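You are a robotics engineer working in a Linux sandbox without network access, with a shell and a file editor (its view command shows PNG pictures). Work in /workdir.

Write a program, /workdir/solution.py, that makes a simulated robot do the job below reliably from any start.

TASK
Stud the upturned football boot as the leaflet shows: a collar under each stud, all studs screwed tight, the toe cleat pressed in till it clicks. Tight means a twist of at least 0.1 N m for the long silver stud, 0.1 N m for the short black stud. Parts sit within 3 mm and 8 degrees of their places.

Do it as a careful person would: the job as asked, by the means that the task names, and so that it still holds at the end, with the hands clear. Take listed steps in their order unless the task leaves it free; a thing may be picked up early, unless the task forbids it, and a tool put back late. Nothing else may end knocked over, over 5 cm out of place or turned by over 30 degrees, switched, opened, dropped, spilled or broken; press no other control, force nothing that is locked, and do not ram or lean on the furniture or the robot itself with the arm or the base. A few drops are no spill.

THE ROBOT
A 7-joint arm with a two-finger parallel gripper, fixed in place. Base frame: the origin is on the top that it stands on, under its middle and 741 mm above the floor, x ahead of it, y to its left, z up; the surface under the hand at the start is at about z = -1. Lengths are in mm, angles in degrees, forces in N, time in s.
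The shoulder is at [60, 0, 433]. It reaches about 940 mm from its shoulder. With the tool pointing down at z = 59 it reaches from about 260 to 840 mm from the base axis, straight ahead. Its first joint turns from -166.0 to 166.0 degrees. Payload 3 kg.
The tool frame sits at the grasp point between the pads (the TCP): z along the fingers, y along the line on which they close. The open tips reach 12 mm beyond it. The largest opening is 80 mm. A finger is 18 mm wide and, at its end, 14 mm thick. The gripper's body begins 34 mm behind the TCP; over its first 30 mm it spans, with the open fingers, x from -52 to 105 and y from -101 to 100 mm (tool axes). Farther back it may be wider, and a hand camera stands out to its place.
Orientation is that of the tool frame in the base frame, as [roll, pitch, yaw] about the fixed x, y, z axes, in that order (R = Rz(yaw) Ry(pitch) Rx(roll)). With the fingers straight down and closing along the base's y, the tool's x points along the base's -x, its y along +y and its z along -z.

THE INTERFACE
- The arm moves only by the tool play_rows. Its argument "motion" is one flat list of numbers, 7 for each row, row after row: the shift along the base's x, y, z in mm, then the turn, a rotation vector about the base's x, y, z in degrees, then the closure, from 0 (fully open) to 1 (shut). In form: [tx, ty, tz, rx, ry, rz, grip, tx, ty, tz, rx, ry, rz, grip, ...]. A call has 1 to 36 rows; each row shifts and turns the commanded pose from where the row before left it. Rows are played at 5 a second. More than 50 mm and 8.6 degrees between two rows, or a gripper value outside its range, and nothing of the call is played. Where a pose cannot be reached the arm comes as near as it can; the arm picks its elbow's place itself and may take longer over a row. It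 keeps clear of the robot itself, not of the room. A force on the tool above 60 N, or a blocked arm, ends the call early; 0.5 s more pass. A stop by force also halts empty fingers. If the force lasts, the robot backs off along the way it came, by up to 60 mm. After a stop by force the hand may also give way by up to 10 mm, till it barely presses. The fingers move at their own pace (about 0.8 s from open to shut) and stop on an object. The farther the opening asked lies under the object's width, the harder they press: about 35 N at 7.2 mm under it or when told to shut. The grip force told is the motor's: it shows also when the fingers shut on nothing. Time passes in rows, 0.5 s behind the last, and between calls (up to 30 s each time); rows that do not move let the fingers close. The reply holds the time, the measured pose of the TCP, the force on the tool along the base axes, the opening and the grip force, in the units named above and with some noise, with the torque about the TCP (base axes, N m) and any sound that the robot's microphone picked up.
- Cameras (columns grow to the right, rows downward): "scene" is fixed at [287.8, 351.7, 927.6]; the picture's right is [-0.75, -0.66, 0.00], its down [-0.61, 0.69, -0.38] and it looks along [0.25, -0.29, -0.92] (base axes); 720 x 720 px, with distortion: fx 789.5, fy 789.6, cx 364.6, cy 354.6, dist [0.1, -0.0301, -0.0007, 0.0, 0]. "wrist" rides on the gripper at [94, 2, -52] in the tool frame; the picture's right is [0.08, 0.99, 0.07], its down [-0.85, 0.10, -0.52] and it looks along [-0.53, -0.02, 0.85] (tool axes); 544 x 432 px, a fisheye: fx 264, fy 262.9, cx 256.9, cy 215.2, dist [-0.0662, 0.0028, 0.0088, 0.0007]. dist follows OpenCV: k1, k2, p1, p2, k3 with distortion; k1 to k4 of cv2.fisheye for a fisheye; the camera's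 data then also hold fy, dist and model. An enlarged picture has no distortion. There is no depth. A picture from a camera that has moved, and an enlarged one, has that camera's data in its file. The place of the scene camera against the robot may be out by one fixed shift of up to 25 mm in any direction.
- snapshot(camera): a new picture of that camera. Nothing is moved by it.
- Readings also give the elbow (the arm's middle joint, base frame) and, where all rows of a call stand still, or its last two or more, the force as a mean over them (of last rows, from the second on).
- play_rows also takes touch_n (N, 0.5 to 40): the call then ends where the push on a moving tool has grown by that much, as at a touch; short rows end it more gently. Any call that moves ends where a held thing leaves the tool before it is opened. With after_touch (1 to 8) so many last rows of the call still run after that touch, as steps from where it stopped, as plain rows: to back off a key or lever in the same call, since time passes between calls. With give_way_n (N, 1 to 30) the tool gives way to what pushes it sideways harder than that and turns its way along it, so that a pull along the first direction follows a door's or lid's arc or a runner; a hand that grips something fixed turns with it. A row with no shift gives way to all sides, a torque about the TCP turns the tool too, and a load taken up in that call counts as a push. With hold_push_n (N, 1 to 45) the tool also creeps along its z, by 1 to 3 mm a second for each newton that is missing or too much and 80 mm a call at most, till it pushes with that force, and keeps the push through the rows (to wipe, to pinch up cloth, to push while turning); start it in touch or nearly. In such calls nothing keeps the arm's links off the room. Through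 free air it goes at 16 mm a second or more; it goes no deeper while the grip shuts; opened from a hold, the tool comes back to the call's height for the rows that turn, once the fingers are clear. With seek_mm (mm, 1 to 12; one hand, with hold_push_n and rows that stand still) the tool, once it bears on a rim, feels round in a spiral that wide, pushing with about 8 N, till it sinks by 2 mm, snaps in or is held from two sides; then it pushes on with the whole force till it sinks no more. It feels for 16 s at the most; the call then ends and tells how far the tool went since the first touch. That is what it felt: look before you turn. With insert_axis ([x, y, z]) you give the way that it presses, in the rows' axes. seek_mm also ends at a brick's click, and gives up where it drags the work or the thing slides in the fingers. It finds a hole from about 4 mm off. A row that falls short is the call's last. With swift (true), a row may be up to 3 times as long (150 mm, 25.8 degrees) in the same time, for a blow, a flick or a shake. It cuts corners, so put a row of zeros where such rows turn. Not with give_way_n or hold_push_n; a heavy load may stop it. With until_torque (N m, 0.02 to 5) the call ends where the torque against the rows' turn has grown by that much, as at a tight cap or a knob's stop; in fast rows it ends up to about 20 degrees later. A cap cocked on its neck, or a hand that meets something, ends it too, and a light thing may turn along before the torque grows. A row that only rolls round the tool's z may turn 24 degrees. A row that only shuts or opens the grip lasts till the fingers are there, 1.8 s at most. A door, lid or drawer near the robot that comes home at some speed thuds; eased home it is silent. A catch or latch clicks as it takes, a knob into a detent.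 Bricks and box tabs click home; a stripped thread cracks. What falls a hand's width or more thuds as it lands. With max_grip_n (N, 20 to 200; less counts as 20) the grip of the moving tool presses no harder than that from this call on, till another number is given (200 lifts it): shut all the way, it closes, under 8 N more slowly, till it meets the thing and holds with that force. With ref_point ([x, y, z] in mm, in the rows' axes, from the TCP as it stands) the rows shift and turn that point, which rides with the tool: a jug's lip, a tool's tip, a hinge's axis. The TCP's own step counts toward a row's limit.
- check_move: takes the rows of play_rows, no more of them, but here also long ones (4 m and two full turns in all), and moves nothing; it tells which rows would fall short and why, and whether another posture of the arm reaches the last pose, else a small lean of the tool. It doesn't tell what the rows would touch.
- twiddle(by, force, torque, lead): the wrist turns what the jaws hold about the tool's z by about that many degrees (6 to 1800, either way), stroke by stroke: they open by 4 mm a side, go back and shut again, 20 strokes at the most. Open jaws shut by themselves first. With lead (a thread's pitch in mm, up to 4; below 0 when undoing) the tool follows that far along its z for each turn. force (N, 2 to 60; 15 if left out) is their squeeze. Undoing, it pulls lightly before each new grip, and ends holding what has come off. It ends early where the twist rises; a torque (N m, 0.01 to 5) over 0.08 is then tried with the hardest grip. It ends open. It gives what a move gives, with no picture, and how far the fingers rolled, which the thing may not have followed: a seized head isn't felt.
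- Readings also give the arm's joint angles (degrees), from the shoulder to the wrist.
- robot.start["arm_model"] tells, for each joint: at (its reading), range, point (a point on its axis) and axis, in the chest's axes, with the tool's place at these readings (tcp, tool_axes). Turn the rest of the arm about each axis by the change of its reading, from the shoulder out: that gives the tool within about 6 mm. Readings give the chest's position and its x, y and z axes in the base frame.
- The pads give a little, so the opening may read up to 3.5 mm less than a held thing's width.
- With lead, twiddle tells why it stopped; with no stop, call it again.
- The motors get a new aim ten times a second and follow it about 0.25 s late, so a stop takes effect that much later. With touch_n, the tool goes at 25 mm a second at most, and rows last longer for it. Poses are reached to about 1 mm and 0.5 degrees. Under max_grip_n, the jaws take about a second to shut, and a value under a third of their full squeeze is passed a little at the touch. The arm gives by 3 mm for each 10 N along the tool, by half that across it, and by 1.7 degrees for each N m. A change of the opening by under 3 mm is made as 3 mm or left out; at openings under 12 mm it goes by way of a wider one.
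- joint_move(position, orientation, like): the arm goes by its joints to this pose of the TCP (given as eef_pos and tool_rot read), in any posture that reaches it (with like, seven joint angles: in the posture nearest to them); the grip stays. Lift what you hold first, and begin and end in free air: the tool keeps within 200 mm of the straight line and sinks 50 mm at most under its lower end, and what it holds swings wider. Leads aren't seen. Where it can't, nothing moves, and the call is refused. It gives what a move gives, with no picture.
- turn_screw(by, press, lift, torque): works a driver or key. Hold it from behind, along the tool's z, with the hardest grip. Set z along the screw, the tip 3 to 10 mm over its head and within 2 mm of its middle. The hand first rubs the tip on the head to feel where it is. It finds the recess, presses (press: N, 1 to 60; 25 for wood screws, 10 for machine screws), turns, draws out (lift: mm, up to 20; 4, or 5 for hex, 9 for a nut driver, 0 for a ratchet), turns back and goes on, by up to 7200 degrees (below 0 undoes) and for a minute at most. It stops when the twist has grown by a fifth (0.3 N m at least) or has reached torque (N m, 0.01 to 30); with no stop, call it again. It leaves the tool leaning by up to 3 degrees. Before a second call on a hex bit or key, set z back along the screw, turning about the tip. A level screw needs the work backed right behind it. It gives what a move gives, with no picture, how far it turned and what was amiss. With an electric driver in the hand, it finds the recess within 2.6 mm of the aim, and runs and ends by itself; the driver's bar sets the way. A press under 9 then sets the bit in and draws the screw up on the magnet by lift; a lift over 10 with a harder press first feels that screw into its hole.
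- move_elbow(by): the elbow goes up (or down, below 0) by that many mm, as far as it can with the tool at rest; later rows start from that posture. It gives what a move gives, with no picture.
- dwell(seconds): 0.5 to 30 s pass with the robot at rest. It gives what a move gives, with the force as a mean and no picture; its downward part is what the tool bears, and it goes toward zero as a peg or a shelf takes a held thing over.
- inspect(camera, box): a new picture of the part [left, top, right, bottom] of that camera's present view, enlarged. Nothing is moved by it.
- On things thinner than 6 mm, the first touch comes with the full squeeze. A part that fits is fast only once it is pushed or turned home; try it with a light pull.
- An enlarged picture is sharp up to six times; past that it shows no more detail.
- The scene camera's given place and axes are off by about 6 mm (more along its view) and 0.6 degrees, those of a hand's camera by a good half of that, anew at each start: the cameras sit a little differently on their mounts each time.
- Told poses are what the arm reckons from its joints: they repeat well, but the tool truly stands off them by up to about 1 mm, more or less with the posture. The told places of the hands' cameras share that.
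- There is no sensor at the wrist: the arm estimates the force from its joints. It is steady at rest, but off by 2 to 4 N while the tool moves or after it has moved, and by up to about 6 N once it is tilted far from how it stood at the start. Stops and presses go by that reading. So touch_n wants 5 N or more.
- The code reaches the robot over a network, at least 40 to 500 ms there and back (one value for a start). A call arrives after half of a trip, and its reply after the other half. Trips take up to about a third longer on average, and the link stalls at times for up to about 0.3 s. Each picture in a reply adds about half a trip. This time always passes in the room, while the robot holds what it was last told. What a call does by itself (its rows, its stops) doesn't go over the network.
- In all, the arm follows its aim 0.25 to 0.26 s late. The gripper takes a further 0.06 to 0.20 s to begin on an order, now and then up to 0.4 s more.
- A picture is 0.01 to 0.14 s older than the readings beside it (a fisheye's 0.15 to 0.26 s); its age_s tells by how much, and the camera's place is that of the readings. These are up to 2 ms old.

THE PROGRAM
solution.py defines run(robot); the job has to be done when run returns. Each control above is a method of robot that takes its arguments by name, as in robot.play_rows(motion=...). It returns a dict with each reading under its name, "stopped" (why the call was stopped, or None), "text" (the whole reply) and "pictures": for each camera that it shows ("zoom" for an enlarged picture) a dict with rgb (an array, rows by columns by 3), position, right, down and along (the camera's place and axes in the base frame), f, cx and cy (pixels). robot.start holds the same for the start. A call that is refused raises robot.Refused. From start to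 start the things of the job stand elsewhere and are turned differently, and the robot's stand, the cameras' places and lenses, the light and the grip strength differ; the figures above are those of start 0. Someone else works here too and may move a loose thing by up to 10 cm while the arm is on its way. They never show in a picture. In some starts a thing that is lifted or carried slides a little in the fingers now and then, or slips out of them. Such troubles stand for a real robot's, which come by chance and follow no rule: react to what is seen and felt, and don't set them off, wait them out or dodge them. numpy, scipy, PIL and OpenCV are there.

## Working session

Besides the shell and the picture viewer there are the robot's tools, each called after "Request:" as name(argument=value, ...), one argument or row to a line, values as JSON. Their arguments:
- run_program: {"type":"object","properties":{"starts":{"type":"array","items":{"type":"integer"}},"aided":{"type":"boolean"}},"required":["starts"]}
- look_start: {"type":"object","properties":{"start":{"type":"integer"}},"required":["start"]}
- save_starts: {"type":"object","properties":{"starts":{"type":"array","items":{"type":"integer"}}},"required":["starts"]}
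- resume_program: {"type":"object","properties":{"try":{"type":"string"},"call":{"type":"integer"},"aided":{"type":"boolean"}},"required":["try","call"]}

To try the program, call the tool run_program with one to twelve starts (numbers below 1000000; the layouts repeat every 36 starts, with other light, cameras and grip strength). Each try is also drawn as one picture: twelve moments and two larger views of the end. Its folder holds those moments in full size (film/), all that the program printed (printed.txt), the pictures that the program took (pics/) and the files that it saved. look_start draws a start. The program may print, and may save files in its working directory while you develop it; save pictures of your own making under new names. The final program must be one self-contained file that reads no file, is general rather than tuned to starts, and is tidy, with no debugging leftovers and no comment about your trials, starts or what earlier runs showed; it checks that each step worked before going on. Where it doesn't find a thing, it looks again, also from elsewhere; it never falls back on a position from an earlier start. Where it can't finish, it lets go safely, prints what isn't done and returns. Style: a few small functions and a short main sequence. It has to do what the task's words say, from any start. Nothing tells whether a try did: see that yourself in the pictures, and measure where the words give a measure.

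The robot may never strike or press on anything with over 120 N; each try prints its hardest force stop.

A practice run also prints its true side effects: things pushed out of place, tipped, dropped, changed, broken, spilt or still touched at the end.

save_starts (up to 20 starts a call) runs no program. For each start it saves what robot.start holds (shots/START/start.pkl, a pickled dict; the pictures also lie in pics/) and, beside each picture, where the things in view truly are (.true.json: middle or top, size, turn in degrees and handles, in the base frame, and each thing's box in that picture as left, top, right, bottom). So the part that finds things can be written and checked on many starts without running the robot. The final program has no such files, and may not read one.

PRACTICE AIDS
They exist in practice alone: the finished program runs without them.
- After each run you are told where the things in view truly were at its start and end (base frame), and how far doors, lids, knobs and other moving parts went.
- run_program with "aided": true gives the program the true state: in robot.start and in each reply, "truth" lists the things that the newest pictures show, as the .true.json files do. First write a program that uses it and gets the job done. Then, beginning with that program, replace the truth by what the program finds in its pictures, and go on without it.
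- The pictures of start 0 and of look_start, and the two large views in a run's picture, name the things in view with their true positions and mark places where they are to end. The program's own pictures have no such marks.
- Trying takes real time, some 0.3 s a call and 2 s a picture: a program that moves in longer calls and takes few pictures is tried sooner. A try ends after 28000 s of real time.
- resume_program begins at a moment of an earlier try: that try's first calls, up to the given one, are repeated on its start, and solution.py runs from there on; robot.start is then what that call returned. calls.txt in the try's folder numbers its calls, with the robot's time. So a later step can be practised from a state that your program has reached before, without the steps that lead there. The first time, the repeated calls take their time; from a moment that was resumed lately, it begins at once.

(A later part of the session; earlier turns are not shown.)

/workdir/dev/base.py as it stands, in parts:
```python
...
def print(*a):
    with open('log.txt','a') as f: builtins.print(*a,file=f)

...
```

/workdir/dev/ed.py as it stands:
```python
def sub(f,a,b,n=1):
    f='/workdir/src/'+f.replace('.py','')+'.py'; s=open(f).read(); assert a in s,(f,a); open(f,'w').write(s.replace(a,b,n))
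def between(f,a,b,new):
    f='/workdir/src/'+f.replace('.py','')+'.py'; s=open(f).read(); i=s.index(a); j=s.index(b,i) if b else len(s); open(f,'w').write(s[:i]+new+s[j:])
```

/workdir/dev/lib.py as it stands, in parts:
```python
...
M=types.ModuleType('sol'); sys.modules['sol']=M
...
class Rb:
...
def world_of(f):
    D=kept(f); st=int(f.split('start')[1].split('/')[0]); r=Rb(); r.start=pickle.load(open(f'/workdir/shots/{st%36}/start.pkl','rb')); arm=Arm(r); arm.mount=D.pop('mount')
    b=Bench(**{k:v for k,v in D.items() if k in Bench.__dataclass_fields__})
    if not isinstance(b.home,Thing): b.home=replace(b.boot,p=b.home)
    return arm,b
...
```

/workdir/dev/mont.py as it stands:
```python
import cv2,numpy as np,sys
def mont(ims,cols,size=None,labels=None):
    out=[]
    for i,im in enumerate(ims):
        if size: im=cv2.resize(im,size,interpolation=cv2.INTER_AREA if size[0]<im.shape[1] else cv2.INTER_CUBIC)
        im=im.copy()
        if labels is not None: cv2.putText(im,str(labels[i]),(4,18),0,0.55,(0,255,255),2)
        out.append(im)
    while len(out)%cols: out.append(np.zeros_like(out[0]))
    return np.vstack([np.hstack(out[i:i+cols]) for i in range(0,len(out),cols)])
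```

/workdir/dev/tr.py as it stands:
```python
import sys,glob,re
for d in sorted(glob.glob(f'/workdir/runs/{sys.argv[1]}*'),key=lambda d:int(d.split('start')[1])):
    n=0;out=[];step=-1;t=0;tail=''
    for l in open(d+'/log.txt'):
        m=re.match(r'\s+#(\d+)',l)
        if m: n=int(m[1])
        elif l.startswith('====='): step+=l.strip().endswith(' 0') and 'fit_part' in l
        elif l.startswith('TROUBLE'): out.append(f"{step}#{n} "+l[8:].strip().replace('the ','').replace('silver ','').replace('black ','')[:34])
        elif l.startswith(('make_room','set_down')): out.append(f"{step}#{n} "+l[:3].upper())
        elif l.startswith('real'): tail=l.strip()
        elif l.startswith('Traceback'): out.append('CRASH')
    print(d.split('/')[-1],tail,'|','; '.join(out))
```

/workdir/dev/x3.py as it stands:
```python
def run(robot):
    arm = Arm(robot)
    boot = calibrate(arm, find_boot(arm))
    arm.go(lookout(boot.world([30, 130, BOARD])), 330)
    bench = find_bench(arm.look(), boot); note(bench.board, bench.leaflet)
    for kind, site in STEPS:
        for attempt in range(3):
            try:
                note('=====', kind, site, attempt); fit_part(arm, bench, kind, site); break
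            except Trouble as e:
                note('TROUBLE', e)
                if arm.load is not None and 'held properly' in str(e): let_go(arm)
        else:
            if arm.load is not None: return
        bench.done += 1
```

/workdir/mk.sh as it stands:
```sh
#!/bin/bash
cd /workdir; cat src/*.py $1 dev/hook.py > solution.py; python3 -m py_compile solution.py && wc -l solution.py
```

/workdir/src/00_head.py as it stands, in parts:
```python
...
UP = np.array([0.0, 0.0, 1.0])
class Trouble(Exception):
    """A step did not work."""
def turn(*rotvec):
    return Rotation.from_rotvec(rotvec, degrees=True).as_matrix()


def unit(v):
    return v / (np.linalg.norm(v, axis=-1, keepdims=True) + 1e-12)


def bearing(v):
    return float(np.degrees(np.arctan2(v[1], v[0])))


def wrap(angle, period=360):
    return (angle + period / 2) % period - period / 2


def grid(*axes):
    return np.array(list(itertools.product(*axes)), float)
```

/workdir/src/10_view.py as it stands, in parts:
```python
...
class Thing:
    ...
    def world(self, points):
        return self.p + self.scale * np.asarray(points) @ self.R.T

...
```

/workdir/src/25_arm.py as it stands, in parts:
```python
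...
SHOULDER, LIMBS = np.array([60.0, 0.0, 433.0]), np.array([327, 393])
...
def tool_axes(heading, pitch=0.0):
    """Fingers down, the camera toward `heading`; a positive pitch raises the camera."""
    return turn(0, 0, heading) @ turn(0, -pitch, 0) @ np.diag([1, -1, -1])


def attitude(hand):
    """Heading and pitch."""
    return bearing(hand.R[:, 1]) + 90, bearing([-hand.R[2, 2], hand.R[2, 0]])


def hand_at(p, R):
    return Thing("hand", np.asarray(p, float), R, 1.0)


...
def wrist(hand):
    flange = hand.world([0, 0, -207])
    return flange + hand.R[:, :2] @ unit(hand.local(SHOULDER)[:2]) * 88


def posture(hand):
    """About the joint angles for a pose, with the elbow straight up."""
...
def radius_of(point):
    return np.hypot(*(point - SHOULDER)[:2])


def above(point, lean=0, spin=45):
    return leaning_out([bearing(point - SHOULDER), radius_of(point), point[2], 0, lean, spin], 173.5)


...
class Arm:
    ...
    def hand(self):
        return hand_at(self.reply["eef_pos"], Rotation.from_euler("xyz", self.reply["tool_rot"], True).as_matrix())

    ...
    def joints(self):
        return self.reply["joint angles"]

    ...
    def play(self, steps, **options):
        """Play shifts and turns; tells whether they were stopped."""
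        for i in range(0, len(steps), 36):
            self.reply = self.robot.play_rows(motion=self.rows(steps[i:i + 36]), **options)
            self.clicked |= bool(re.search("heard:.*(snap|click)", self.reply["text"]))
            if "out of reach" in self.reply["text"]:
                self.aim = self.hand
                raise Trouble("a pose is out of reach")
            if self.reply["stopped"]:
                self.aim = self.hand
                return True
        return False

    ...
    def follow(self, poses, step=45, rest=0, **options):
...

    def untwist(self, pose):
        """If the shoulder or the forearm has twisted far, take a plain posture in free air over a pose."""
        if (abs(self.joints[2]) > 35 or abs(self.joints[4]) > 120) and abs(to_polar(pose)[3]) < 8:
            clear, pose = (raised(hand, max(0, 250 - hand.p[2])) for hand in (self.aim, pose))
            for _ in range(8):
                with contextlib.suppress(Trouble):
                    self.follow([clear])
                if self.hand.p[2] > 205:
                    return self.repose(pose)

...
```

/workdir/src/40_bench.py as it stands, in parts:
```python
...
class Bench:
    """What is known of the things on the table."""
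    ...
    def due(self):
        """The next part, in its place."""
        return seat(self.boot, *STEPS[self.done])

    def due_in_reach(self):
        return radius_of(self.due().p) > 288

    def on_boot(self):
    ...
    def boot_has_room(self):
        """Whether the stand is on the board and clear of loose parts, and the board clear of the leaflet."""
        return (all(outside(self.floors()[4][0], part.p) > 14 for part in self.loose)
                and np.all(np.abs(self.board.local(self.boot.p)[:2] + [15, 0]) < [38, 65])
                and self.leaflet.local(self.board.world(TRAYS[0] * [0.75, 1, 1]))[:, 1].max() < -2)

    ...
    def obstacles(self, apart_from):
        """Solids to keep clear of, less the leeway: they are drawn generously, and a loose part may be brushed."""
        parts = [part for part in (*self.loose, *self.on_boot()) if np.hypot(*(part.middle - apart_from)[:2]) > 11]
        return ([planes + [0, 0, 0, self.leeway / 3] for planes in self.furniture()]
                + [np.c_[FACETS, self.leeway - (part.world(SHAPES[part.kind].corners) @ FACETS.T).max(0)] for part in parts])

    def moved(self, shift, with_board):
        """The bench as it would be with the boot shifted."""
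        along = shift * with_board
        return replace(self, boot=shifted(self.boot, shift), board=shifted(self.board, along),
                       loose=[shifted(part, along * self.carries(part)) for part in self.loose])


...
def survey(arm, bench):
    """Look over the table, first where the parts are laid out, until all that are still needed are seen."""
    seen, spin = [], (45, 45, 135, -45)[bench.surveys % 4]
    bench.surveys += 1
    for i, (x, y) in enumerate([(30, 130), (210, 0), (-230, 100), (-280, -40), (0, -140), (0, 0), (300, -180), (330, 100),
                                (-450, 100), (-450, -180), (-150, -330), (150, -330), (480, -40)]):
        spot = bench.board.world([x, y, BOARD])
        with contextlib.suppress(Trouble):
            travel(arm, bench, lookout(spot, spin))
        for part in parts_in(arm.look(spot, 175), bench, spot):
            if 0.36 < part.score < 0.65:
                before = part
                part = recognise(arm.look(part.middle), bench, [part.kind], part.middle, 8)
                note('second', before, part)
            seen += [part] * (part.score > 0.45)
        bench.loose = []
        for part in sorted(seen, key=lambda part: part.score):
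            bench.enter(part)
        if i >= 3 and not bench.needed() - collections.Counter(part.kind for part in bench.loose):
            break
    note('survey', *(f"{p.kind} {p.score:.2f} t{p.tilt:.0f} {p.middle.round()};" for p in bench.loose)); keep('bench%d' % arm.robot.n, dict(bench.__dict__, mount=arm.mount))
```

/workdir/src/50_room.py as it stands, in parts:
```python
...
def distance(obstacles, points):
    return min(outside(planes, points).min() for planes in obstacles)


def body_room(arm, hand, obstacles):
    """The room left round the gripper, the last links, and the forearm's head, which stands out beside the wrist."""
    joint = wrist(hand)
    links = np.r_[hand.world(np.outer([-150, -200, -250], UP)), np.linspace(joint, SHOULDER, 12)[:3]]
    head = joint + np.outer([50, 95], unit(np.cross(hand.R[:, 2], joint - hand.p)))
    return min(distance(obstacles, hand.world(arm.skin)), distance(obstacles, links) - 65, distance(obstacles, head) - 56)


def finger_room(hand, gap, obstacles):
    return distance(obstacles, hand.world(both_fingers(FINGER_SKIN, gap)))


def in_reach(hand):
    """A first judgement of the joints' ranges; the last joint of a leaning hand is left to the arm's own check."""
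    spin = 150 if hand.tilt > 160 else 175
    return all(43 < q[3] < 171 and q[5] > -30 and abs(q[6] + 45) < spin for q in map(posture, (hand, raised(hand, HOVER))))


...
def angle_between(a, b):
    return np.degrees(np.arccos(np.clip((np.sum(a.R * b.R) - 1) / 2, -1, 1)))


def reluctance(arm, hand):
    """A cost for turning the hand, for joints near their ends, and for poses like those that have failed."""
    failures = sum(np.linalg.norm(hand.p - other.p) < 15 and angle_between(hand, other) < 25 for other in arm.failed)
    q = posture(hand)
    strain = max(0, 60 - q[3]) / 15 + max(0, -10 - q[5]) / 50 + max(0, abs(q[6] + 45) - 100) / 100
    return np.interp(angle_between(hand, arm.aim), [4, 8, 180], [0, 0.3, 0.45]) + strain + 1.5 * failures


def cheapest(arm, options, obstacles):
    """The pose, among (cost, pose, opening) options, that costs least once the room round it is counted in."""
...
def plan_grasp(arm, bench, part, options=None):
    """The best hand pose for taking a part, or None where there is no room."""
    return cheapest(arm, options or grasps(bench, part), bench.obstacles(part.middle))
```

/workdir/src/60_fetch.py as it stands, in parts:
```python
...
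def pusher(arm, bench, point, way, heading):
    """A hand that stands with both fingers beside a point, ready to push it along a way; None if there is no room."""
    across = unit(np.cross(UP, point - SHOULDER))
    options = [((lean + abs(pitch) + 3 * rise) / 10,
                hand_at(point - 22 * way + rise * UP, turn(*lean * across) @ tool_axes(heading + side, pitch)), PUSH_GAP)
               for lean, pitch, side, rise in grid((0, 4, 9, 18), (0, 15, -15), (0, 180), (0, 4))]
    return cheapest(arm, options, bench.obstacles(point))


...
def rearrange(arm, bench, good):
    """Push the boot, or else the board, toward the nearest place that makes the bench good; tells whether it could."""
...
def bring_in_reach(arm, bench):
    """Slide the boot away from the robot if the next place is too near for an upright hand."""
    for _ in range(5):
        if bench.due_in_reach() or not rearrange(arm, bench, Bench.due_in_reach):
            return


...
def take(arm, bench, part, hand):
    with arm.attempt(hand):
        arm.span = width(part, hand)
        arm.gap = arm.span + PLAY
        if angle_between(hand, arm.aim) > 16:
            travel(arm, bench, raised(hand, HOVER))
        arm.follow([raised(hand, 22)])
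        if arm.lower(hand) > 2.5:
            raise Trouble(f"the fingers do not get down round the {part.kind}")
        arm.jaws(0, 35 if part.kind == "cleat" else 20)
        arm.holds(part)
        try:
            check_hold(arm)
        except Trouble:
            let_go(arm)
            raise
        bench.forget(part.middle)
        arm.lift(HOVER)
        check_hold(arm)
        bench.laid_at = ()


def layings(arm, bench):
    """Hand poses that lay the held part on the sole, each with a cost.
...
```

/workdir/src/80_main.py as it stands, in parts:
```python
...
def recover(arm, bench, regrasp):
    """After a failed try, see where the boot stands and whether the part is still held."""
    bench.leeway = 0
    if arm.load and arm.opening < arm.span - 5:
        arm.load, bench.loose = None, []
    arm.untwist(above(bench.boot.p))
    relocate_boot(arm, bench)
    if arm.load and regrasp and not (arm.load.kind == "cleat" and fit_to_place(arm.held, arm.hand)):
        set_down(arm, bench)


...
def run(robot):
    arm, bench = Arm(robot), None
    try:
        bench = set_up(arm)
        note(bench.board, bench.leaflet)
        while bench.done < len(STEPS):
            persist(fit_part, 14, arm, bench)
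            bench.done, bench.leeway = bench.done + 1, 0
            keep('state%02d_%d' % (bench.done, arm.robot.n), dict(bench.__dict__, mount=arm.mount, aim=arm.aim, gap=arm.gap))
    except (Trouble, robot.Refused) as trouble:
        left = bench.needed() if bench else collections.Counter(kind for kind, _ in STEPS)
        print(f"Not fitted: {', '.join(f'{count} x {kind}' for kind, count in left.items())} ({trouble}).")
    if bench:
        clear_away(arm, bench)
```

```bash
cd /workdir && for r in 035_start79 035_start115; do echo $r; grep -E '^(relocate|make_room|===== fit_part.* 0$|board|leeway)' runs/$r/log.txt | sed 's/tilt.*//; s/ *yaw/ yaw/' | awk '{printf "%s | ", $0} /fit_part/{print ""}' | sed 's/relocate <boot//g; s/board <board/bd/g; s/  */ /g; s/ 128.9 \]/]/g; s/===== fit_part//' | tail -9; echo; done; ls runs/035_start79/state*
```

```text
035_start79
 orange collar [26, 29.30, 0] 0 | 
 orange collar [76, 26.70, 0] 0 | 
 orange collar [26, -26.70, 0] 0 | 
 orange collar [76, -29.30, 0] 0 | 
make_room [-1.31 52.39 -0. ] False False due_in_reach | [275.05 280.53 129.2 ] yaw -87.3 | bd [277.1 275.67 129.2 ] yaw -89.0 | make_room [-0.86 24.01 -0. ] False False due_in_reach | [297.59 280.72 129.2 ] yaw -84.8 | bd [277.27 275.43 129.2 ] yaw -89.0 | leeway 0 | make_room [ 6.66 -79.28 -0. ] False False graspable | [237.23 272.92 129.2 ] yaw -84.7 | bd [276.98 275.53 129.2 ] yaw -89.0 | leeway 0 | make_room [ 4.57 -18.43 -0. ] False False graspable | [217.45 270.84 129.2 ] yaw -83.5 | bd [277.15 275.71 129.2 ] yaw -89.0 | make_room [14.6 97.77 -0. ] False False due_in_reach | [220.06 251.43 129.2 ] yaw -83.3 | bd [277.23 275.81 129.2 ] yaw -89.0 |  black stud [26, 29.30, 0] 0 | 
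 black stud [76, 26.70, 0] 0 | 
 black stud [26, -26.70, 0] 0 | 
 [219.31 253.98 129.2 ] yaw -83.2 | [219.18 254.11 129.2 ] yaw -82.9 | [219.08 252.78 129.2 ] yaw -83.5 | [219.05 252.81 129.2 ] yaw -83.5 | [206.8 240.84 129.2 ] yaw -88.0 | [204.13 245.17 129.2 ] yaw -86.8 |  black stud [76, -29.30, 0] 0 | 
leeway 0 | leeway 6 | make_room [-18.89 113.45 -0. ] False False due_in_reach | [237.92 245.25 129.2 ] yaw -87.7 | bd [277.6 275.85 129.2 ] yaw -88.9 | make_room [-19.38 79.22 -0. ] False False due_in_reach | [272.17 245.09 129.2 ] yaw -88.8 | bd [277.13 275.9 129.2 ] yaw -89.0 | make_room [-21.52 44.47 -0. ] False False due_in_reach | [301.95 247.33 129.2 ] yaw -86.7 | bd [277.52 275.85 129.2 ] yaw -89.0 | make_room [-19.18 16.85 -0. ] False False due_in_reach | [316.72 249.99 129.2 ] yaw -83.1 | bd [277.72 275.48 129.2 ] yaw -89.0 | make_room [-17.5 1.58 -0. ] False False due_in_reach | [312.07 272.04 129.2 ] yaw -84.5 | bd [277.61 275.59 129.2 ] yaw -89.0 | [311.88 270.81 129.2 ] yaw -84.0 |  cleat [112.20, -4, 0] 0 | 

035_start115
 blue collar [-90, 20, 0] 0 | 
 blue collar [-90, -20, 0] 0 | 
leeway 0 | make_room [ 0.02 -28. 0. ] False False graspable | [245.47 279.36] yaw -89.7 | bd [273.78 273.46] yaw -89.1 |  silver stud [-90, 20, 0] 0 | 
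 silver stud [-90, -20, 0] 0 | 
 orange collar [26, 29.30, 0] 0 | 
 orange collar [76, 26.70, 0] 0 | 
 orange collar [26, -26.70, 0] 0 | 
 orange collar [76, -29.30, 0] 0 | 
make_room [-1.1 70.1 -0. ] False False due_in_reach | [275.43 280.04] yaw -87.6 | bd [276.56 273.58] yaw -89.3 | make_room [-0.71 22.99 -0. ] False False due_in_reach | [296.29 280.65] yaw -85.3 | bd [279.99 274.38] yaw -89.3 | leeway 0 | make_room [ -6.7 -77.7 -0. ] False False graspable | [234.1 277.01] yaw -86.7 | bd [278.47 274.06] yaw -89.3 | leeway 0 | make_room [ -5.86 -15.69 -0. ] False False graspable | [217.86 274.95] yaw -86.8 | bd [278.55 273.9] yaw -89.3 | [207.38 274.71] yaw -84.7 | make_room [ 17.75 106.8 -0. ] False False due_in_reach | [208.37 252.21] yaw -84.7 | bd [270.94 274.09] yaw -88.4 |  black stud [26, 29.30, 0] 0 | 

runs/035_start79/state01_101.pkl
runs/035_start79/state02_148.pkl
runs/035_start79/state03_215.pkl
runs/035_start79/state04_297.pkl
runs/035_start79/state05_320.pkl
runs/035_start79/state06_346.pkl
runs/035_start79/state07_370.pkl
runs/035_start79/state08_525.pkl
runs/035_start79/state09_599.pkl
runs/035_start79/state10_678.pkl
runs/035_start79/state11_912.pkl
runs/035_start79/state12_1075.pkl
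runs/035_start79/state13_1108.pkl
```

```bash
cd /workdir/dev && cat > t_79.py <<'E'
from lib import *
Rb.check_move=lambda s,**k:{'text':''}
for f in ('035_start79/state08_525','035_start115/state08_*','035_start79/state10_678'):
  arm,b=world_of(glob.glob(f'/workdir/runs/{f}.pkl')[0])
  print(f,b.boot.p, b.boot_has_room())
  for x,y,facing in (0,-40,-100),(-20,-35,-92):
    point=b.boot.world([x,y,0]); way=unit(b.boot.p-point); heading=bearing(b.boot.R[:,0])+facing
    across = unit(np.cross(UP, point - SHOULDER)); ob=b.obstacles(point)
    print(x,y,pusher(arm,b,point,way,heading) is not None)
    for lean,pitch,side,rise in grid((0,4,9,18),(0,15,-15),(0,180),(0,)):
        h=hand_at(point - 22 * way + rise * UP, turn(*lean * across) @ tool_axes(heading + side, pitch))
        if in_reach(h): print('  ',lean,pitch,side,rise,'f %.1f b %.1f'%(finger_room(h,30,ob),body_room(arm,h,ob)),np.argmin([body_room(arm,h,[o]) for o in ob]),np.argmin([finger_room(h,30,[o]) for o in ob]),posture(h))
E
OMP_NUM_THREADS=1 python3 t_79.py | head -60; grep -B12 -A3 'make_room \[ *14.6 ' ../runs/035_start79/log.txt | cut -c1-260
```

```text
035_start79/state08_525 [219.56 251.93 129.2 ] True
0 -40 False
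   9.0 15.0 0.0 0.0 f 0.8 b -5.2 25 5 [ 68.76  10.16   0.   168.3    0.    14.95  73.18]
   9.0 -15.0 180.0 0.0 f 0.8 b -5.2 25 5 [  68.76   10.16    0.    168.3     0.     14.95 -106.82]
   18.0 0.0 0.0 0.0 f 1.3 b -7.6 23 5 [ 68.76   9.66   0.   166.5    0.    21.79  72.08]
   18.0 0.0 180.0 0.0 f 1.3 b -7.6 23 5 [  68.76    9.66    0.    166.5     0.     21.79 -107.92]
   18.0 15.0 0.0 0.0 f -0.8 b -8.2 23 5 [ 68.76  12.14   0.   162.7    0.    27.35  74.31]
   18.0 15.0 180.0 0.0 f 2.0 b 0.0 23 5 [  68.76    9.84    0.    168.79    0.     14.36 -110.12]
   18.0 -15.0 0.0 0.0 f 2.0 b 0.0 23 5 [ 68.76   9.84   0.   168.79   0.    14.36  69.88]
   18.0 -15.0 180.0 0.0 f -0.8 b -8.2 23 5 [  68.76   12.14    0.    162.7     0.     27.35 -105.69]
-20 -35 False
   0.0 15.0 0.0 0.0 f -1.0 b 1.1 25 5 [ 70.3   11.9    0.   167.28   0.     7.01  65.61]
   0.0 -15.0 180.0 0.0 f -1.0 b 1.1 25 5 [  70.3    11.9     0.    167.28    0.      7.01 -114.39]
   4.0 0.0 0.0 0.0 f -1.3 b 3.3 25 5 [ 70.3   11.38   0.   169.25   0.     3.36  65.61]
   4.0 0.0 180.0 0.0 f -1.3 b 3.3 25 5 [  70.3    11.38    0.    169.25    0.      3.36 -114.39]
   4.0 15.0 0.0 0.0 f -0.7 b -3.8 25 5 [ 70.3   12.     0.   165.03   0.    13.09  66.07]
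   4.0 -15.0 180.0 0.0 f -0.7 b -3.8 25 5 [  70.3    12.      0.    165.03    0.     13.09 -113.93]
   9.0 0.0 0.0 0.0 f -1.1 b -0.2 25 5 [ 70.3   11.04   0.   166.52   0.    11.42  65.61]
   9.0 0.0 180.0 0.0 f -1.1 b -0.2 25 5 [  70.3    11.04    0.    166.52    0.     11.42 -114.39]
   9.0 15.0 0.0 0.0 f -0.3 b -7.1 25 5 [ 70.3   12.67   0.   162.01   0.    20.32  66.65]
   9.0 -15.0 180.0 0.0 f -0.3 b -7.1 25 5 [  70.3    12.67    0.    162.01    0.     20.32 -113.35]
   18.0 0.0 0.0 0.0 f -0.8 b -2.9 25 5 [ 70.3   12.18   0.   160.98   0.    24.79  65.61]
   18.0 0.0 180.0 0.0 f -0.8 b -2.9 25 5 [  70.3    12.18    0.    160.98    0.     24.79 -114.39]
   18.0 15.0 0.0 0.0 f -1.7 b -6.6 25 5 [ 70.3   15.13   0.   156.16   0.    32.5   67.72]
   18.0 15.0 180.0 0.0 f -3.1 b 5.5 25 5 [  70.3    11.89    0.    164.42    0.     15.13 -116.47]
   18.0 -15.0 0.0 0.0 f -3.1 b 5.5 25 5 [ 70.3   11.89   0.   164.42   0.    15.13  63.53]
   18.0 -15.0 180.0 0.0 f -1.7 b -6.6 25 5 [  70.3    15.13    0.    156.16    0.     32.5  -112.28]
035_start115/state08_* [208.68 252.53 128.9 ] True
0 -40 False
   9.0 15.0 0.0 0.0 f 0.7 b -5.4 24 5 [ 71.23  10.08   0.   169.11   0.    13.23  77.12]
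   9.0 -15.0 180.0 0.0 f 0.7 b -5.4 24 5 [  71.23   10.08    0.    169.11    0.     13.23 -102.88]
   18.0 0.0 0.0 0.0 f 1.4 b -7.6 22 5 [ 71.23   9.61   0.   166.77   0.    21.56  75.99]
   18.0 0.0 180.0 0.0 f 1.4 b -7.6 22 5 [  71.23    9.61    0.    166.77    0.     21.56 -104.01]
   18.0 15.0 0.0 0.0 f -0.8 b -8.1 22 5 [ 71.23  11.85   0.   163.58   0.    25.75  78.27]
   18.0 15.0 180.0 0.0 f 1.7 b -0.4 22 5 [  71.23    9.93    0.    168.45    0.     15.57 -106.27]
   18.0 -15.0 0.0 0.0 f 1.7 b -0.4 22 5 [ 71.23   9.93   0.   168.45   0.    15.57  73.73]
   18.0 -15.0 180.0 0.0 f -0.8 b -8.1 22 5 [  71.23   11.85    0.    163.58    0.     25.75 -101.73]
-20 -35 False
   0.0 15.0 0.0 0.0 f -1.0 b 1.0 24 5 [ 72.33  11.99   0.   167.88   0.     5.49  69.09]
   0.0 -15.0 180.0 0.0 f -1.0 b 1.0 24 5 [  72.33   11.99    0.    167.88    0.      5.49 -110.91]
   4.0 15.0 0.0 0.0 f -0.6 b -3.9 24 5 [ 72.33  11.99   0.   165.67   0.    11.61  69.57]
   4.0 -15.0 180.0 0.0 f -0.6 b -3.9 24 5 [  72.33   11.99    0.    165.67    0.     11.61 -110.43]
   9.0 0.0 0.0 0.0 f -1.2 b 0.0 24 5 [ 72.33  11.03   0.   166.71   0.    11.23  69.09]
   9.0 0.0 180.0 0.0 f -1.2 b 0.0 24 5 [  72.33   11.03    0.    166.71    0.     11.23 -110.91]
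   9.0 15.0 0.0 0.0 f -0.4 b -6.9 24 5 [ 72.33  12.55   0.   162.69   0.    18.9   70.17]
   9.0 15.0 180.0 0.0 f -3.8 b 8.2 24 5 [  72.33   12.1     0.    168.95    0.      2.4  -111.98]
   9.0 -15.0 0.0 0.0 f -3.8 b 8.2 24 5 [ 72.33  12.1    0.   168.95   0.     2.4   68.02]
   9.0 -15.0 180.0 0.0 f -0.4 b -6.9 24 5 [  72.33   12.55    0.    162.69    0.     18.9  -109.83]
   18.0 0.0 0.0 0.0 f -0.5 b -2.3 24 5 [ 72.33  12.15   0.   161.18   0.    24.62  69.09]
   18.0 0.0 180.0 0.0 f -0.5 b -2.3 24 5 [  72.33   12.15    0.    161.18    0.     24.62 -110.91]
   18.0 15.0 0.0 0.0 f -1.6 b -6.6 24 5 [ 72.33  14.86   0.   156.9    0.    31.16  71.27]
   18.0 15.0 180.0 0.0 f -3.3 b 6.0 24 5 [  72.33   12.01    0.    164.08    0.     16.18 -113.05]
   18.0 -15.0 0.0 0.0 f -3.3 b 6.0 24 5 [ 72.33  12.01   0.   164.08   0.    16.18  66.95]
   18.0 -15.0 180.0 0.0 f -1.6 b -6.6 24 5 [  72.33   14.86    0.    156.9     0.     31.16 -108.73]
035_start79/state10_678 [218.44 252.71 129.2 ] True
0 -40 False
   9.0 15.0 0.0 0.0 f 0.8 b -5.2 23 5 [ 69.05  10.18   0.   168.29   0.    14.87  73.47]
   9.0 -15.0 180.0 0.0 f 0.8 b -6.5 28 5 [  69.05   10.18    0.    168.29    0.     14.87 -106.53]
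   18.0 0.0 0.0 0.0 f 1.3 b -7.6 21 5 [ 69.05   9.69   0.   166.45   0.    21.82  72.36]
   18.0 0.0 180.0 0.0 f 1.3 b -7.6 21 5 [  69.05    9.69    0.    166.45    0.     21.82 -107.64]
  #442 play6 {'touch_n': 6} t 1173.50 [428.9,449.3,15.2] [180.0,20.2,-173.4] F [0.7,-0.8,1.7] Tz 0.01 o 32.50 q [50,52,-4,109,-74,11,114]
  #443 play5 {'touch_n': 6} t 1175.30 [429.1,449.1,11.0] [-179.8,19.8,-173.3] F [0.9,0.2,-0.4] Tz -0.12 o 32.50 q [48,53,-2,109,-75,12,114]
  #444 play2 {'max_grip_n': 20} t 1177.20 [429.1,449.3,11.2] [-179.8,19.8,-173.4] F [0.9,-0.4,0.0] Tz -0.08 o 22.80 q [48,53,-1,109,-75,12,114]
  #445 play5  t 1178.80 [428.9,449.7,41.0] [-179.8,19.8,-173.4] F [-0.7,-0.4,-2.2] Tz 0.04 o 22.80 q [47,48,0,112,-72,14,110]
  #446 check_move every row is in reach
set_down heading 45.00 pitch -20.00 slant 160.20
  #447 play28  t 1185.50 [199.8,302.3,195.0] [175.9,18.9,-38.7] F [2.5,1.5,-0.2] Tz -0.07 o 22.80 q [-41,37,79,164,-48,26,-57]
  #448 play5  t 1187.10 [200.0,302.5,169.8] [179.9,20.1,-38.5] F [0.3,0.5,-0.3] Tz -0.08 o 22.80 q [-30,34,66,164,-55,14,-54]
  #449 play7 {'touch_n': 6} t 1189.10 [200.0,302.4,148.4] [179.9,20.1,-38.5] F [-0.1,0.3,0.6] Tz -0.02 o 22.80 q [-20,34,55,162,-59,9,-51]
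  #450 play14 {'touch_n': 6} t 1191.10 [199.9,302.7,144.9] [179.9,20.2,-38.5] F [0.8,0.8,1.7] Tz -0.02 o 22.80 q [-18,34,53,161,-60,8,-50] stopped in row 7: the force on the tool changed by as much as was asked
  #451 play2 {'max_grip_n': 20} t 1192.30 [199.9,302.7,144.9] [179.9,20.2,-38.5] F [0.9,0.8,1.7] Tz -0.03 o 32.50 q [-18,34,53,161,-60,8,-50]
  #452 play5  t 1194.50 [200.1,302.6,175.1] [179.9,20.2,-38.5] F [0.8,1.4,-2.0] Tz -0.05 o 32.50 q [-36,41,69,162,-65,21,-47]
make_room [14.6  97.77 -0.  ] False False due_in_reach
  #453 play13  t 1198.30 [198.8,427.8,195.0] [179.8,-0.4,-83.2] F [-0.6,-2.0,0.1] Tz -0.15 o 29.70 q [4,27,62,143,-47,33,8]
  #454 play2  t 1199.40 [199.2,427.4,249.7] [179.8,-0.2,-83.0] F [1.8,0.1,-1.7] Tz -0.17 o 29.70 q [-13,22,81,145,-36,38,1]
  #455 join0 {'position': [199.06145966649157, 427.4081356512097, 250.0], 'orientation': [179.94012814404505, -0.12006381700261738, -83.32214425539453], 'like': [71.97719064706547, 2.328781562669903, 0.0, 147.02897531036263, 0.0, 30.776340591356483, -24.700602
```

```bash
cd /workdir/dev && cat > e9.py <<'E'
from ed import *
sub('25_arm','''            if "out of reach" in self.reply["text"]:
                self.aim = self.hand
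                raise Trouble("a pose is out of reach")
''','''            hindrance = re.search("out of reach|blocked", self.reply["text"])
            if hindrance:
                self.aim = self.hand
                raise Trouble(f"a pose is {hindrance[0]}")
''')
sub('25_arm','''    def untwist(self, pose):''','''    def unwind(self):
        """Roll the hand back a little if the last joint is near one of its ends."""
        spin = self.joints[6] + 45
        if abs(spin) > 155:
            self.follow([replace(self.aim, R=self.aim.R @ turn(0, 0, -spin / 5))])

    def untwist(self, pose):''')
sub('80_main','''    arm.untwist(above(bench.boot.p))
''','''    with contextlib.suppress(Trouble):
        arm.unwind()
    arm.untwist(above(bench.boot.p))
''')
sub('50_room','''    failures = sum(np.linalg.norm(hand.p - other.p) < 15 and angle_between(hand, other) < 25 for other in arm.failed)
    q = posture(hand)
''','''    failures = sum(max(0, 1 - angle_between(hand, other) / 30) for other in arm.failed
                   if np.linalg.norm(hand.p - other.p) < 15)
    if failures > 2.5:
        return np.inf
    q = posture(hand)
''')
sub('60_fetch','''    return cheapest(arm, options, bench.obstacles(point))
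''','''    return cheapest(arm, options, bench.obstacles(point)) or cheapest(arm, options, replace(bench, leeway=6).obstacles(point))
''')
sub('40_bench','''    def due_in_reach(self):
        return radius_of(self.due().p) > 288
''','''    def due_in_reach(self, margin=0):
        return radius_of(self.due().p) > 288 + margin
''')
sub('60_fetch','''    for _ in range(5):
        if bench.due_in_reach() or not rearrange(arm, bench, Bench.due_in_reach):
            return
''','''    for margin in (12, 0) if "stud" in bench.due().kind else [0]:
        for _ in range(4):
            if bench.due_in_reach(margin) or not rearrange(arm, bench, lambda moved: moved.due_in_reach(margin)):
                break
''')
sub('60_fetch','''        bench.laid_at = ()


def layings''','''        bench.laid_at, bench.leeway = (), 0


def layings''')
sub('80_main','''            bench.done, bench.leeway = bench.done + 1, 0
''','''            bench.done += 1
''')
E
python3 e9.py; cd ..; grep -h "blocked" runs/03[2-5]*/log.txt | grep -v "was blocked" | head -3; grep -h -o "[^.;]*block[^.;]*" runs/035_start91/calls.txt | head -3; cat dev/hook.py | head -60
```

```text
# ---- development hooks
import pickle, time, traceback
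np.set_printoptions(precision=2, suppress=True, linewidth=200)
def _fmt(a):
    if isinstance(a, Thing): return f"<{a.kind} {np.round(a.p,2)} yaw {bearing(a.R[:,0]):.1f} tilt {a.tilt:.1f} s {a.scale:.4f} sc {a.score:.2f}>"
    if isinstance(a, float): return f"{a:.2f}"
    if isinstance(a, (list,tuple)): return '['+', '.join(_fmt(b) for b in a)+']'
    return str(a)
def note(*a):
    with open('log.txt','a') as f: print(*map(_fmt,a),file=f)
def keep(name,obj):
    def plain(o):
        if isinstance(o,(Thing,View)): return dict(o.__dict__)
        if isinstance(o,(list,tuple)): return [plain(x) for x in o]
        if isinstance(o,dict): return {k:plain(x) for k,x in o.items()}
        return o
    pickle.dump(plain(obj),open(name+'.pkl','wb'))
def show(arm,tag,view,things,screens=(),half=18,px=240):
    p=view.patch(things[0].middle,half,2*half/px); im=(255*(np.nan_to_num(p.rgb)/255)**(1/1.5)).astype('u1')[:px,:px,::-1].copy()
    for t in things:
        for u in t.edges(p,screens)[1]: cv2.circle(im,tuple(int(a) for a in (u*4).round()),3,(0,255,0),-1,cv2.LINE_AA,2)
    cv2.imwrite(f'f{arm.robot.n:04d}_{tag}.png',im); keep(f'f{arm.robot.n:04d}_{tag}',dict(view=replace(view,rgb=cv2.imencode('.jpg',view.rgb,[1,97])[1]),things=things,screens=list(screens),hand=arm.hand,load=arm.load))
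class Spy:
    def __init__(s,r): s.r=r; s.start=r.start; s.Refused=r.Refused; s.n=0; s.truth=None
    def __getattr__(s,name):
        def call(**k):
            s.n+=1; L=getattr(s.r,name)(**k)
            if L.get('truth'): s.truth=L['truth']
            extra=[l.split('; the commanded')[0] for l in L['text'].split('\n') if not l.startswith(('joints allow','time','eef','tool_rot','mean force','wrist_','opening','finger_f','joint an','elbow','chest'))]
            o={a:b for a,b in k.items() if a!='motion'}
            if 'eef_pos' in L: note(f"  #{s.n} {name[:4]}{len(k.get('motion',[]))//7}",o or '','t',L['time'],*[str(L[q]).replace(' ','') for q in('eef_pos','tool_rot')],'F',str(L['wrist_force']).replace(' ',''),'Tz',L['wrist_torque'][2],'o',L['opening'],'q',str([round(q) for q in L['joint angles']]).replace(' ',''),*extra)
            else: note(f"  #{s.n}",name,*(extra if name=='check_move' else []))
            return L
        return call
_run=run
def run(robot):
    t0=time.time()
    try: _run(Spy(robot))
    except Exception: note(traceback.format_exc()); raise
    finally: note('real',time.time()-t0,'cpu',time.process_time())
```

```bash
cd /workdir/dev && cat > t_head.py <<'E'
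from lib import *
from multiprocessing import Pool
Rb.check_move=lambda s,**k:{'text':''}
new=M.body_room
def old(arm, hand, obstacles):
    links = np.r_[hand.world(np.outer([-150, -200, -250], UP)), np.linspace(wrist(hand), SHOULDER, 12)[:3]]
    return min(distance(obstacles, hand.world(arm.skin)), distance(obstacles, links) - 65)
F={}
for d in sorted(glob.glob('/workdir/runs/0[23]*_start*')):
    fs=sorted(glob.glob(d+'/bench[0-9]*.pkl'),key=lambda f:int(f.split('bench')[-1][:-4]))
    if fs: F[int(d.split('start')[1])%36]=fs[0]
def one(k):
    try: arm,b=world_of(F[k])
    except Exception as e: return f'{k} ERR {e}'
    out=[]
    for p in b.loose:
        if p.score<0.55: continue
        M.body_room=old; a=plan_grasp(arm,b,p); M.body_room=new; c=plan_grasp(arm,b,p)
        f=lambda h: h and (round(wrap(attitude(h)[0]-bearing(b.boot.R[:,0]))),round(attitude(h)[1]))
        if f(a)!=f(c): out.append(f"{p.kind} {f(a)}->{f(c)} (room {new(arm,a,b.obstacles(p.middle)):.0f})")
    return f'{k} {out}'
with Pool(2) as P:
    for r in P.imap(one,sorted(F)):
        if not r.endswith('[]'): print(r,flush=True)
print(len(F))
E
OMP_NUM_THREADS=1 timeout 570 python3 t_head.py
```

```text
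21 ['orange collar (-82, -15)->(-75, -10) (room 9)']
25 ['orange collar (-105, -15)->None (room -5)']
33 ['black stud (-44, 20)->(-44, 15) (room 2)']
36
```

```bash
cd /workdir && ./mk.sh && python3 -c "import solution"
```

```text
1577 solution.py
```

Request:
run_program(
  starts=[115,90,133,141,129,151,120,121,122,123,124,125],
)

```text
start 115: the simulator could not run this start; take another

start 90: the simulator could not run this start; take another

start 133: the simulator could not run this start; take another

start 141: the simulator could not run this start; take another

start 129: the simulator could not run this start; take another

start 151: the simulator could not run this start; take another

start 120: the simulator could not run this start; take another

start 121: the simulator could not run this start; take another

start 122: the simulator could not run this start; take another

start 123: the simulator could not run this start; take another

start 124: the simulator could not run this start; take another

start 125: the simulator could not run this start; take another
```

```bash
cd /workdir; ls runs | tail -4; df -h /workdir /tmp | cat; du -sh runs; free -m
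```

```text
036_start133
036_start141
036_start151
036_start90
Filesystem      Size  Used Avail Use% Mounted on
/dev/vda        252G  7.4G   74G  10% /
/dev/vda        252G  7.4G   74G  10% /
5.8G	runs
               total        used        free      shared  buff/cache   available
Mem:            3984         380        3362          13         507        3604
Swap:              0           0           0
```

Request:
run_program(
  starts=[126],
)

```text
start 126: the program ran to its end; ended at 2835 s after 636 calls; force stops 0; side effects: none; picture: runs/037_start126/film.png
truly, at the start (base frame, mm): blue stud collar middle [761.0, -349.0, 10.0], turned 67.0 degrees; blue stud collar middle [532.0, -400.0, 10.0], turned 165.0 degrees; orange stud collar middle [645.0, -428.0, 10.0], turned 89.0 degrees; orange stud collar middle [740.0, -417.0, 10.0], turned -126.0 degrees; orange stud collar middle [810.0, -277.0, -2.0], turned 142.0 degrees; orange stud collar middle [650.0, -379.0, 10.0], turned 8.0 degrees; long silver stud middle [252.0, -316.0, 25.0], turned -79.0 degrees; long silver stud middle [299.0, -314.0, 25.0], turned -159.0 degrees; short black stud middle [297.0, -267.0, 23.0], turned 117.0 degrees; short black stud middle [301.0, -362.0, 23.0], turned -173.0 degrees; short black stud middle [250.0, -269.0, 23.0], turned 145.0 degrees; short black stud middle [253.0, -363.0, 23.0], turned -178.0 degrees; white toe cleat middle [702.0, -212.0, 21.0], turned -3.0 degrees; orange buffing cloth middle [65.0, -449.0, 9.0], its own corners [[84.0, -397.0, -6.0], [28.0, -336.0, 5.0], [101.0, -548.0, -5.0], [169.0, -503.0, -6.0]], 30% lying open
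truly, at the end (base frame, mm): blue stud collar middle [580.0, -298.0, 125.0], turned 68.0 degrees; blue stud collar middle [579.0, -256.0, 125.0], turned 165.0 degrees; orange stud collar middle [410.0, -311.0, 125.0], turned 88.0 degrees; orange stud collar middle [459.0, -254.0, 125.0], turned -117.0 degrees; orange stud collar middle [894.0, -254.0, -2.0], turned 142.0 degrees; orange stud collar middle [462.0, -311.0, 125.0], turned 9.0 degrees; long silver stud middle [579.0, -256.0, 134.0], turned -114.0 degrees; long silver stud middle [580.0, -297.0, 134.0], turned 150.0 degrees; short black stud middle [297.0, -267.0, 23.0], turned 117.0 degrees; short black stud middle [300.0, -362.0, 23.0], turned -173.0 degrees; short black stud middle [250.0, -269.0, 23.0], turned 145.0 degrees; short black stud middle [253.0, -363.0, 23.0], turned -178.0 degrees; white toe cleat middle [702.0, -212.0, 21.0], turned -3.0 degrees; football boot stand middle [487.0, -281.0, 67.0], turned -178.0 degrees; studding board middle [489.0, -307.0, 7.0], turned -178.0 degrees; studding leaflet middle [535.0, -575.0, 126.0], turned -177.0 degrees
Not fitted: 1 x orange collar, 4 x black stud, 1 x cleat (there is no room to take the orange collar).
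```

```bash
cd /workdir; for d in runs/036*; do echo $d $(ls $d | wc -l) $(tail -1 $d/log.txt 2>/dev/null| cut -c1-100); done; python3 dev/tr.py 037; grep -n -E '^(survey|TROUBLE|leeway|make_room)' runs/037_start126/log.txt | sed 's/\(black\|silver\) stud[^;]*;//g' | cut -c1-330 | head -40
```

```text
runs/036_start115 38 seen <silver stud [272.15 63.93 32.53] yaw -60.8 tilt 89.8 s 1.0757 sc 0.75> [203.83 19.59 -89.94
runs/036_start120 32 board <board [ 492.33 -114.43 117.9 ] yaw -177.8 tilt 0.0 s 0.9847 sc 0.88> [-0.18 -0.14 0. ]
runs/036_start121 54 #248 play4 {'touch_n': 6} t 778.20 [645.5,279.7,18.0] [179.9,-4.8,-71.4] F [0.7,-0.2,-2.2] Tz -0.1
runs/036_start122 32 #176 play11 t 645.50 [641.5,373.1,195.3] [-179.9,-5.0,166.1] F [0.4,-1.7,-1.4] Tz 0.10 o 21.60 q
runs/036_start123 38 #197 play2 {'max_grip_n': 20} t 611.40 [597.2,150.4,137.8] [-180.0,0.2,-119.2] F [2.3,-0.5,1.3] Tz
runs/036_start124 34 #180 play2 {'max_grip_n': 20} t 640.90 [717.4,213.9,33.9] [-180.0,15.0,-43.4] F [-0.6,0.5,-1.0] Tz
runs/036_start125 34 seen <silver stud [ 227.91 -213.32 17.54] yaw -135.9 tilt 0.0 s 1.0260 sc 0.77> [184.73 21.71 -94
runs/036_start129 45 #219 play5 {'touch_n': 6} t 728.80 [703.9,424.8,13.7] [180.0,10.0,-157.7] F [-0.5,-1.3,0.6] Tz 0.0
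runs/036_start133 38 #206 play2 {'max_grip_n': 20} t 589.00 [598.6,-146.4,147.4] [179.8,0.0,-150.3] F [1.5,0.1,2.1] Tz
runs/036_start141 38 #191 play2 {'max_grip_n': 20} t 670.00 [433.5,267.0,151.6] [179.9,-0.1,-99.5] F [-1.3,0.8,1.8] Tz
runs/036_start151 8 plan <blue collar [287.36 492.89 8.66] yaw -87.3 tilt 0.0 s 1.0798 sc 0.98> heading -45.00 pitch 5
runs/036_start90 29 sight <blue collar [ 579.11 -298. 121.4 ] yaw -88.0 tilt 0.0 s 1.0286 sc 0.85> [0.59 0.47 0. ] s
037_start126 real 4216.96 cpu 2003.00 | 1#106 MAK; 5#262 orange collar is not where it was; 7#345 there is no room to take orange co; 7#371 there is no room to take orange co; 7#382 orange collar is not where it was; 7#408 there is no room to take orange co; 7#438 there is no room to take orange co; 7#466 there is no room to take orange co; 7#470 there is no room to take orange co; 7#497 there is no room to take orange co; 7#521 there is no room to take orange co; 7#547 there is no room to take orange co; 7#551 there is no room to take orange co; 7#583 there is no room to take orange co; 7#610 there is no room to take orange co; 7#634 there is no room to take orange co
90:survey cleat 0.47 t57 [ 766. -418.   14.];       orange collar 0.92 t0 [ 645. -428.   11.]; orange collar 0.93 t0 [ 810. -278.   -2.]; orange collar 0.94 t180 [ 739. -416.   11.]; blue collar 0.94 t0 [ 762. -349.   11.]; blue collar 0.95 t0 [ 533. -400.   11.]; orange collar 0.97 t0 [ 650. -379.   11.]; cleat 0.97 t0 [ 703. -
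138:leeway 0
139:make_room [  0.07 -27.95   0.  ] False False graspable
338:TROUBLE the orange collar is not where it was
382:leeway 0
383:leeway 6
452:survey     orange collar 0.92 t0 [ 894. -254.   -2.]; cleat 0.98 t0 [ 703. -212.   25.];
453:leeway 0
454:leeway 6
455:leeway 10
456:leeway 15
457:TROUBLE there is no room to take the orange collar
496:survey orange collar 0.50 t127 [ 116. -402.    4.];     cleat 0.94 t0 [ 702. -212.   25.]; orange collar 0.95 t0 [ 893. -254.   -2.];
497:leeway 0
498:leeway 6
499:leeway 10
500:leeway 15
501:TROUBLE there is no room to take the orange collar
517:TROUBLE the orange collar is not where it was
556:survey     cleat 0.85 t0 [ 702. -211.   25.]; orange collar 0.94 t0 [ 894. -254.   -2.];
557:leeway 0
558:leeway 6
559:leeway 10
560:leeway 15
561:TROUBLE there is no room to take the orange collar
606:survey cleat 0.55 t48 [ 947. -337.    1.];     orange collar 0.91 t0 [ 895. -254.   -2.]; cleat 0.97 t0 [ 702. -212.   25.];
607:leeway 0
608:leeway 6
609:leeway 10
610:leeway 15
611:TROUBLE there is no room to take the orange collar
654:survey orange collar 0.49 t122 [ 900. -344.    4.]; cleat 0.53 t47 [ 946. -337.    2.];     orange collar 0.92 t0 [ 895. -254.   -2.]; cleat 0.97 t0 [ 702. -212.   25.];
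655:leeway 0
656:leeway 6
657:leeway 10
658:leeway 15
659:TROUBLE there is no room to take the orange collar
666:leeway 0
667:leeway 6
668:leeway 10
```

View /workdir/runs/037_start126/film.png

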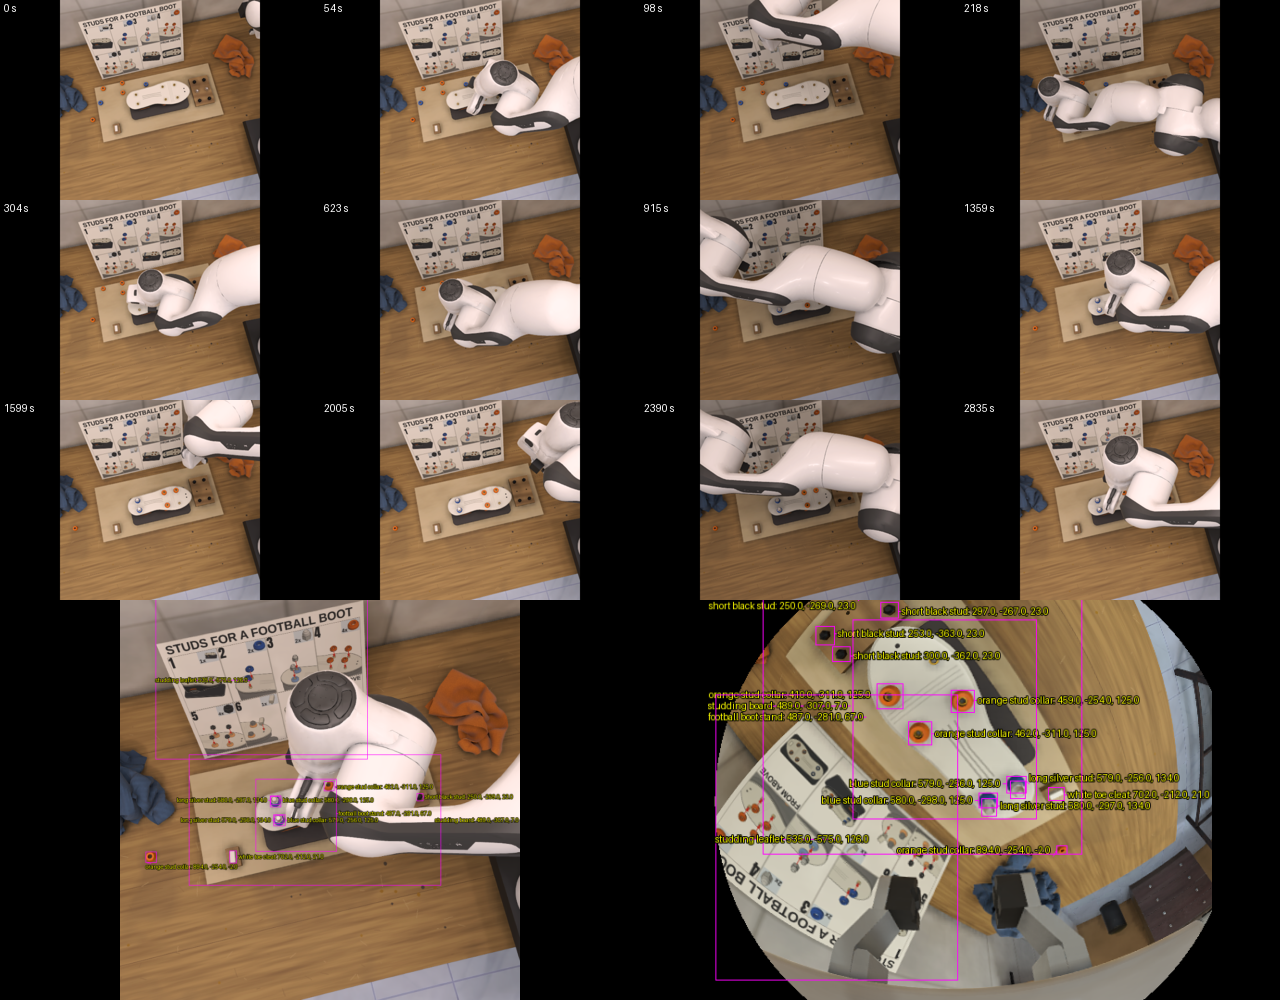

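```bash
cd /workdir && dmesg 2>/dev/null | tail -8; uptime; ls -l --time-style=full-iso runs/036*/log.txt | awk '{print $7,$9}'; cat runs/036_start151/printed.txt 2>/dev/null | tail -3; tail -3 runs/036_start151/log.txt | cut -c1-200; grep -h -A0 "not where it was" runs/03[2-7]*/log.txt | sort | uniq -c
```

```text
 22:05:57 up 19:36,  0 users,  load average: 0.16, 0.50, 0.62
20:51:32.735474211 runs/036_start115/log.txt
20:51:31.327474160 runs/036_start120/log.txt
20:51:32.407474199 runs/036_start121/log.txt
20:51:31.899134869 runs/036_start122/log.txt
20:51:08.639473330 runs/036_start123/log.txt
20:51:33.131474226 runs/036_start124/log.txt
20:51:31.439474164 runs/036_start125/log.txt
20:51:32.343474197 runs/036_start129/log.txt
20:51:02.003473088 runs/036_start133/log.txt
20:50:33.843472059 runs/036_start141/log.txt
20:51:35.007474294 runs/036_start151/log.txt
20:51:33.535474240 runs/036_start90/log.txt
second <silver stud [187.89 500.97  23.23] yaw -29.5 tilt 0.0 s 1.0798 sc 0.39> <silver stud [187.   498.92  32.52] yaw 91.3 tilt 91.0 s 1.0798 sc 0.42>
survey orange collar 0.46 t135 [ 343. -115.    6.]; black stud 0.47 t61 [311.  48.  33.]; silver stud 0.55 t85 [271.  64.  33.]; black stud 0.59 t90 [263. -12.  18.]; black stud 0.60 t0 [340.  12.  28
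plan <blue collar [287.36 492.89   8.66] yaw -87.3 tilt 0.0 s 1.0798 sc 0.98> heading -45.00 pitch 5.00 slant 5.00 room 12.37
     22 --
      2 TROUBLE the black stud is not where it was
     10 TROUBLE the blue collar is not where it was
      7 TROUBLE the orange collar is not where it was
      4 TROUBLE the silver stud is not where it was
```

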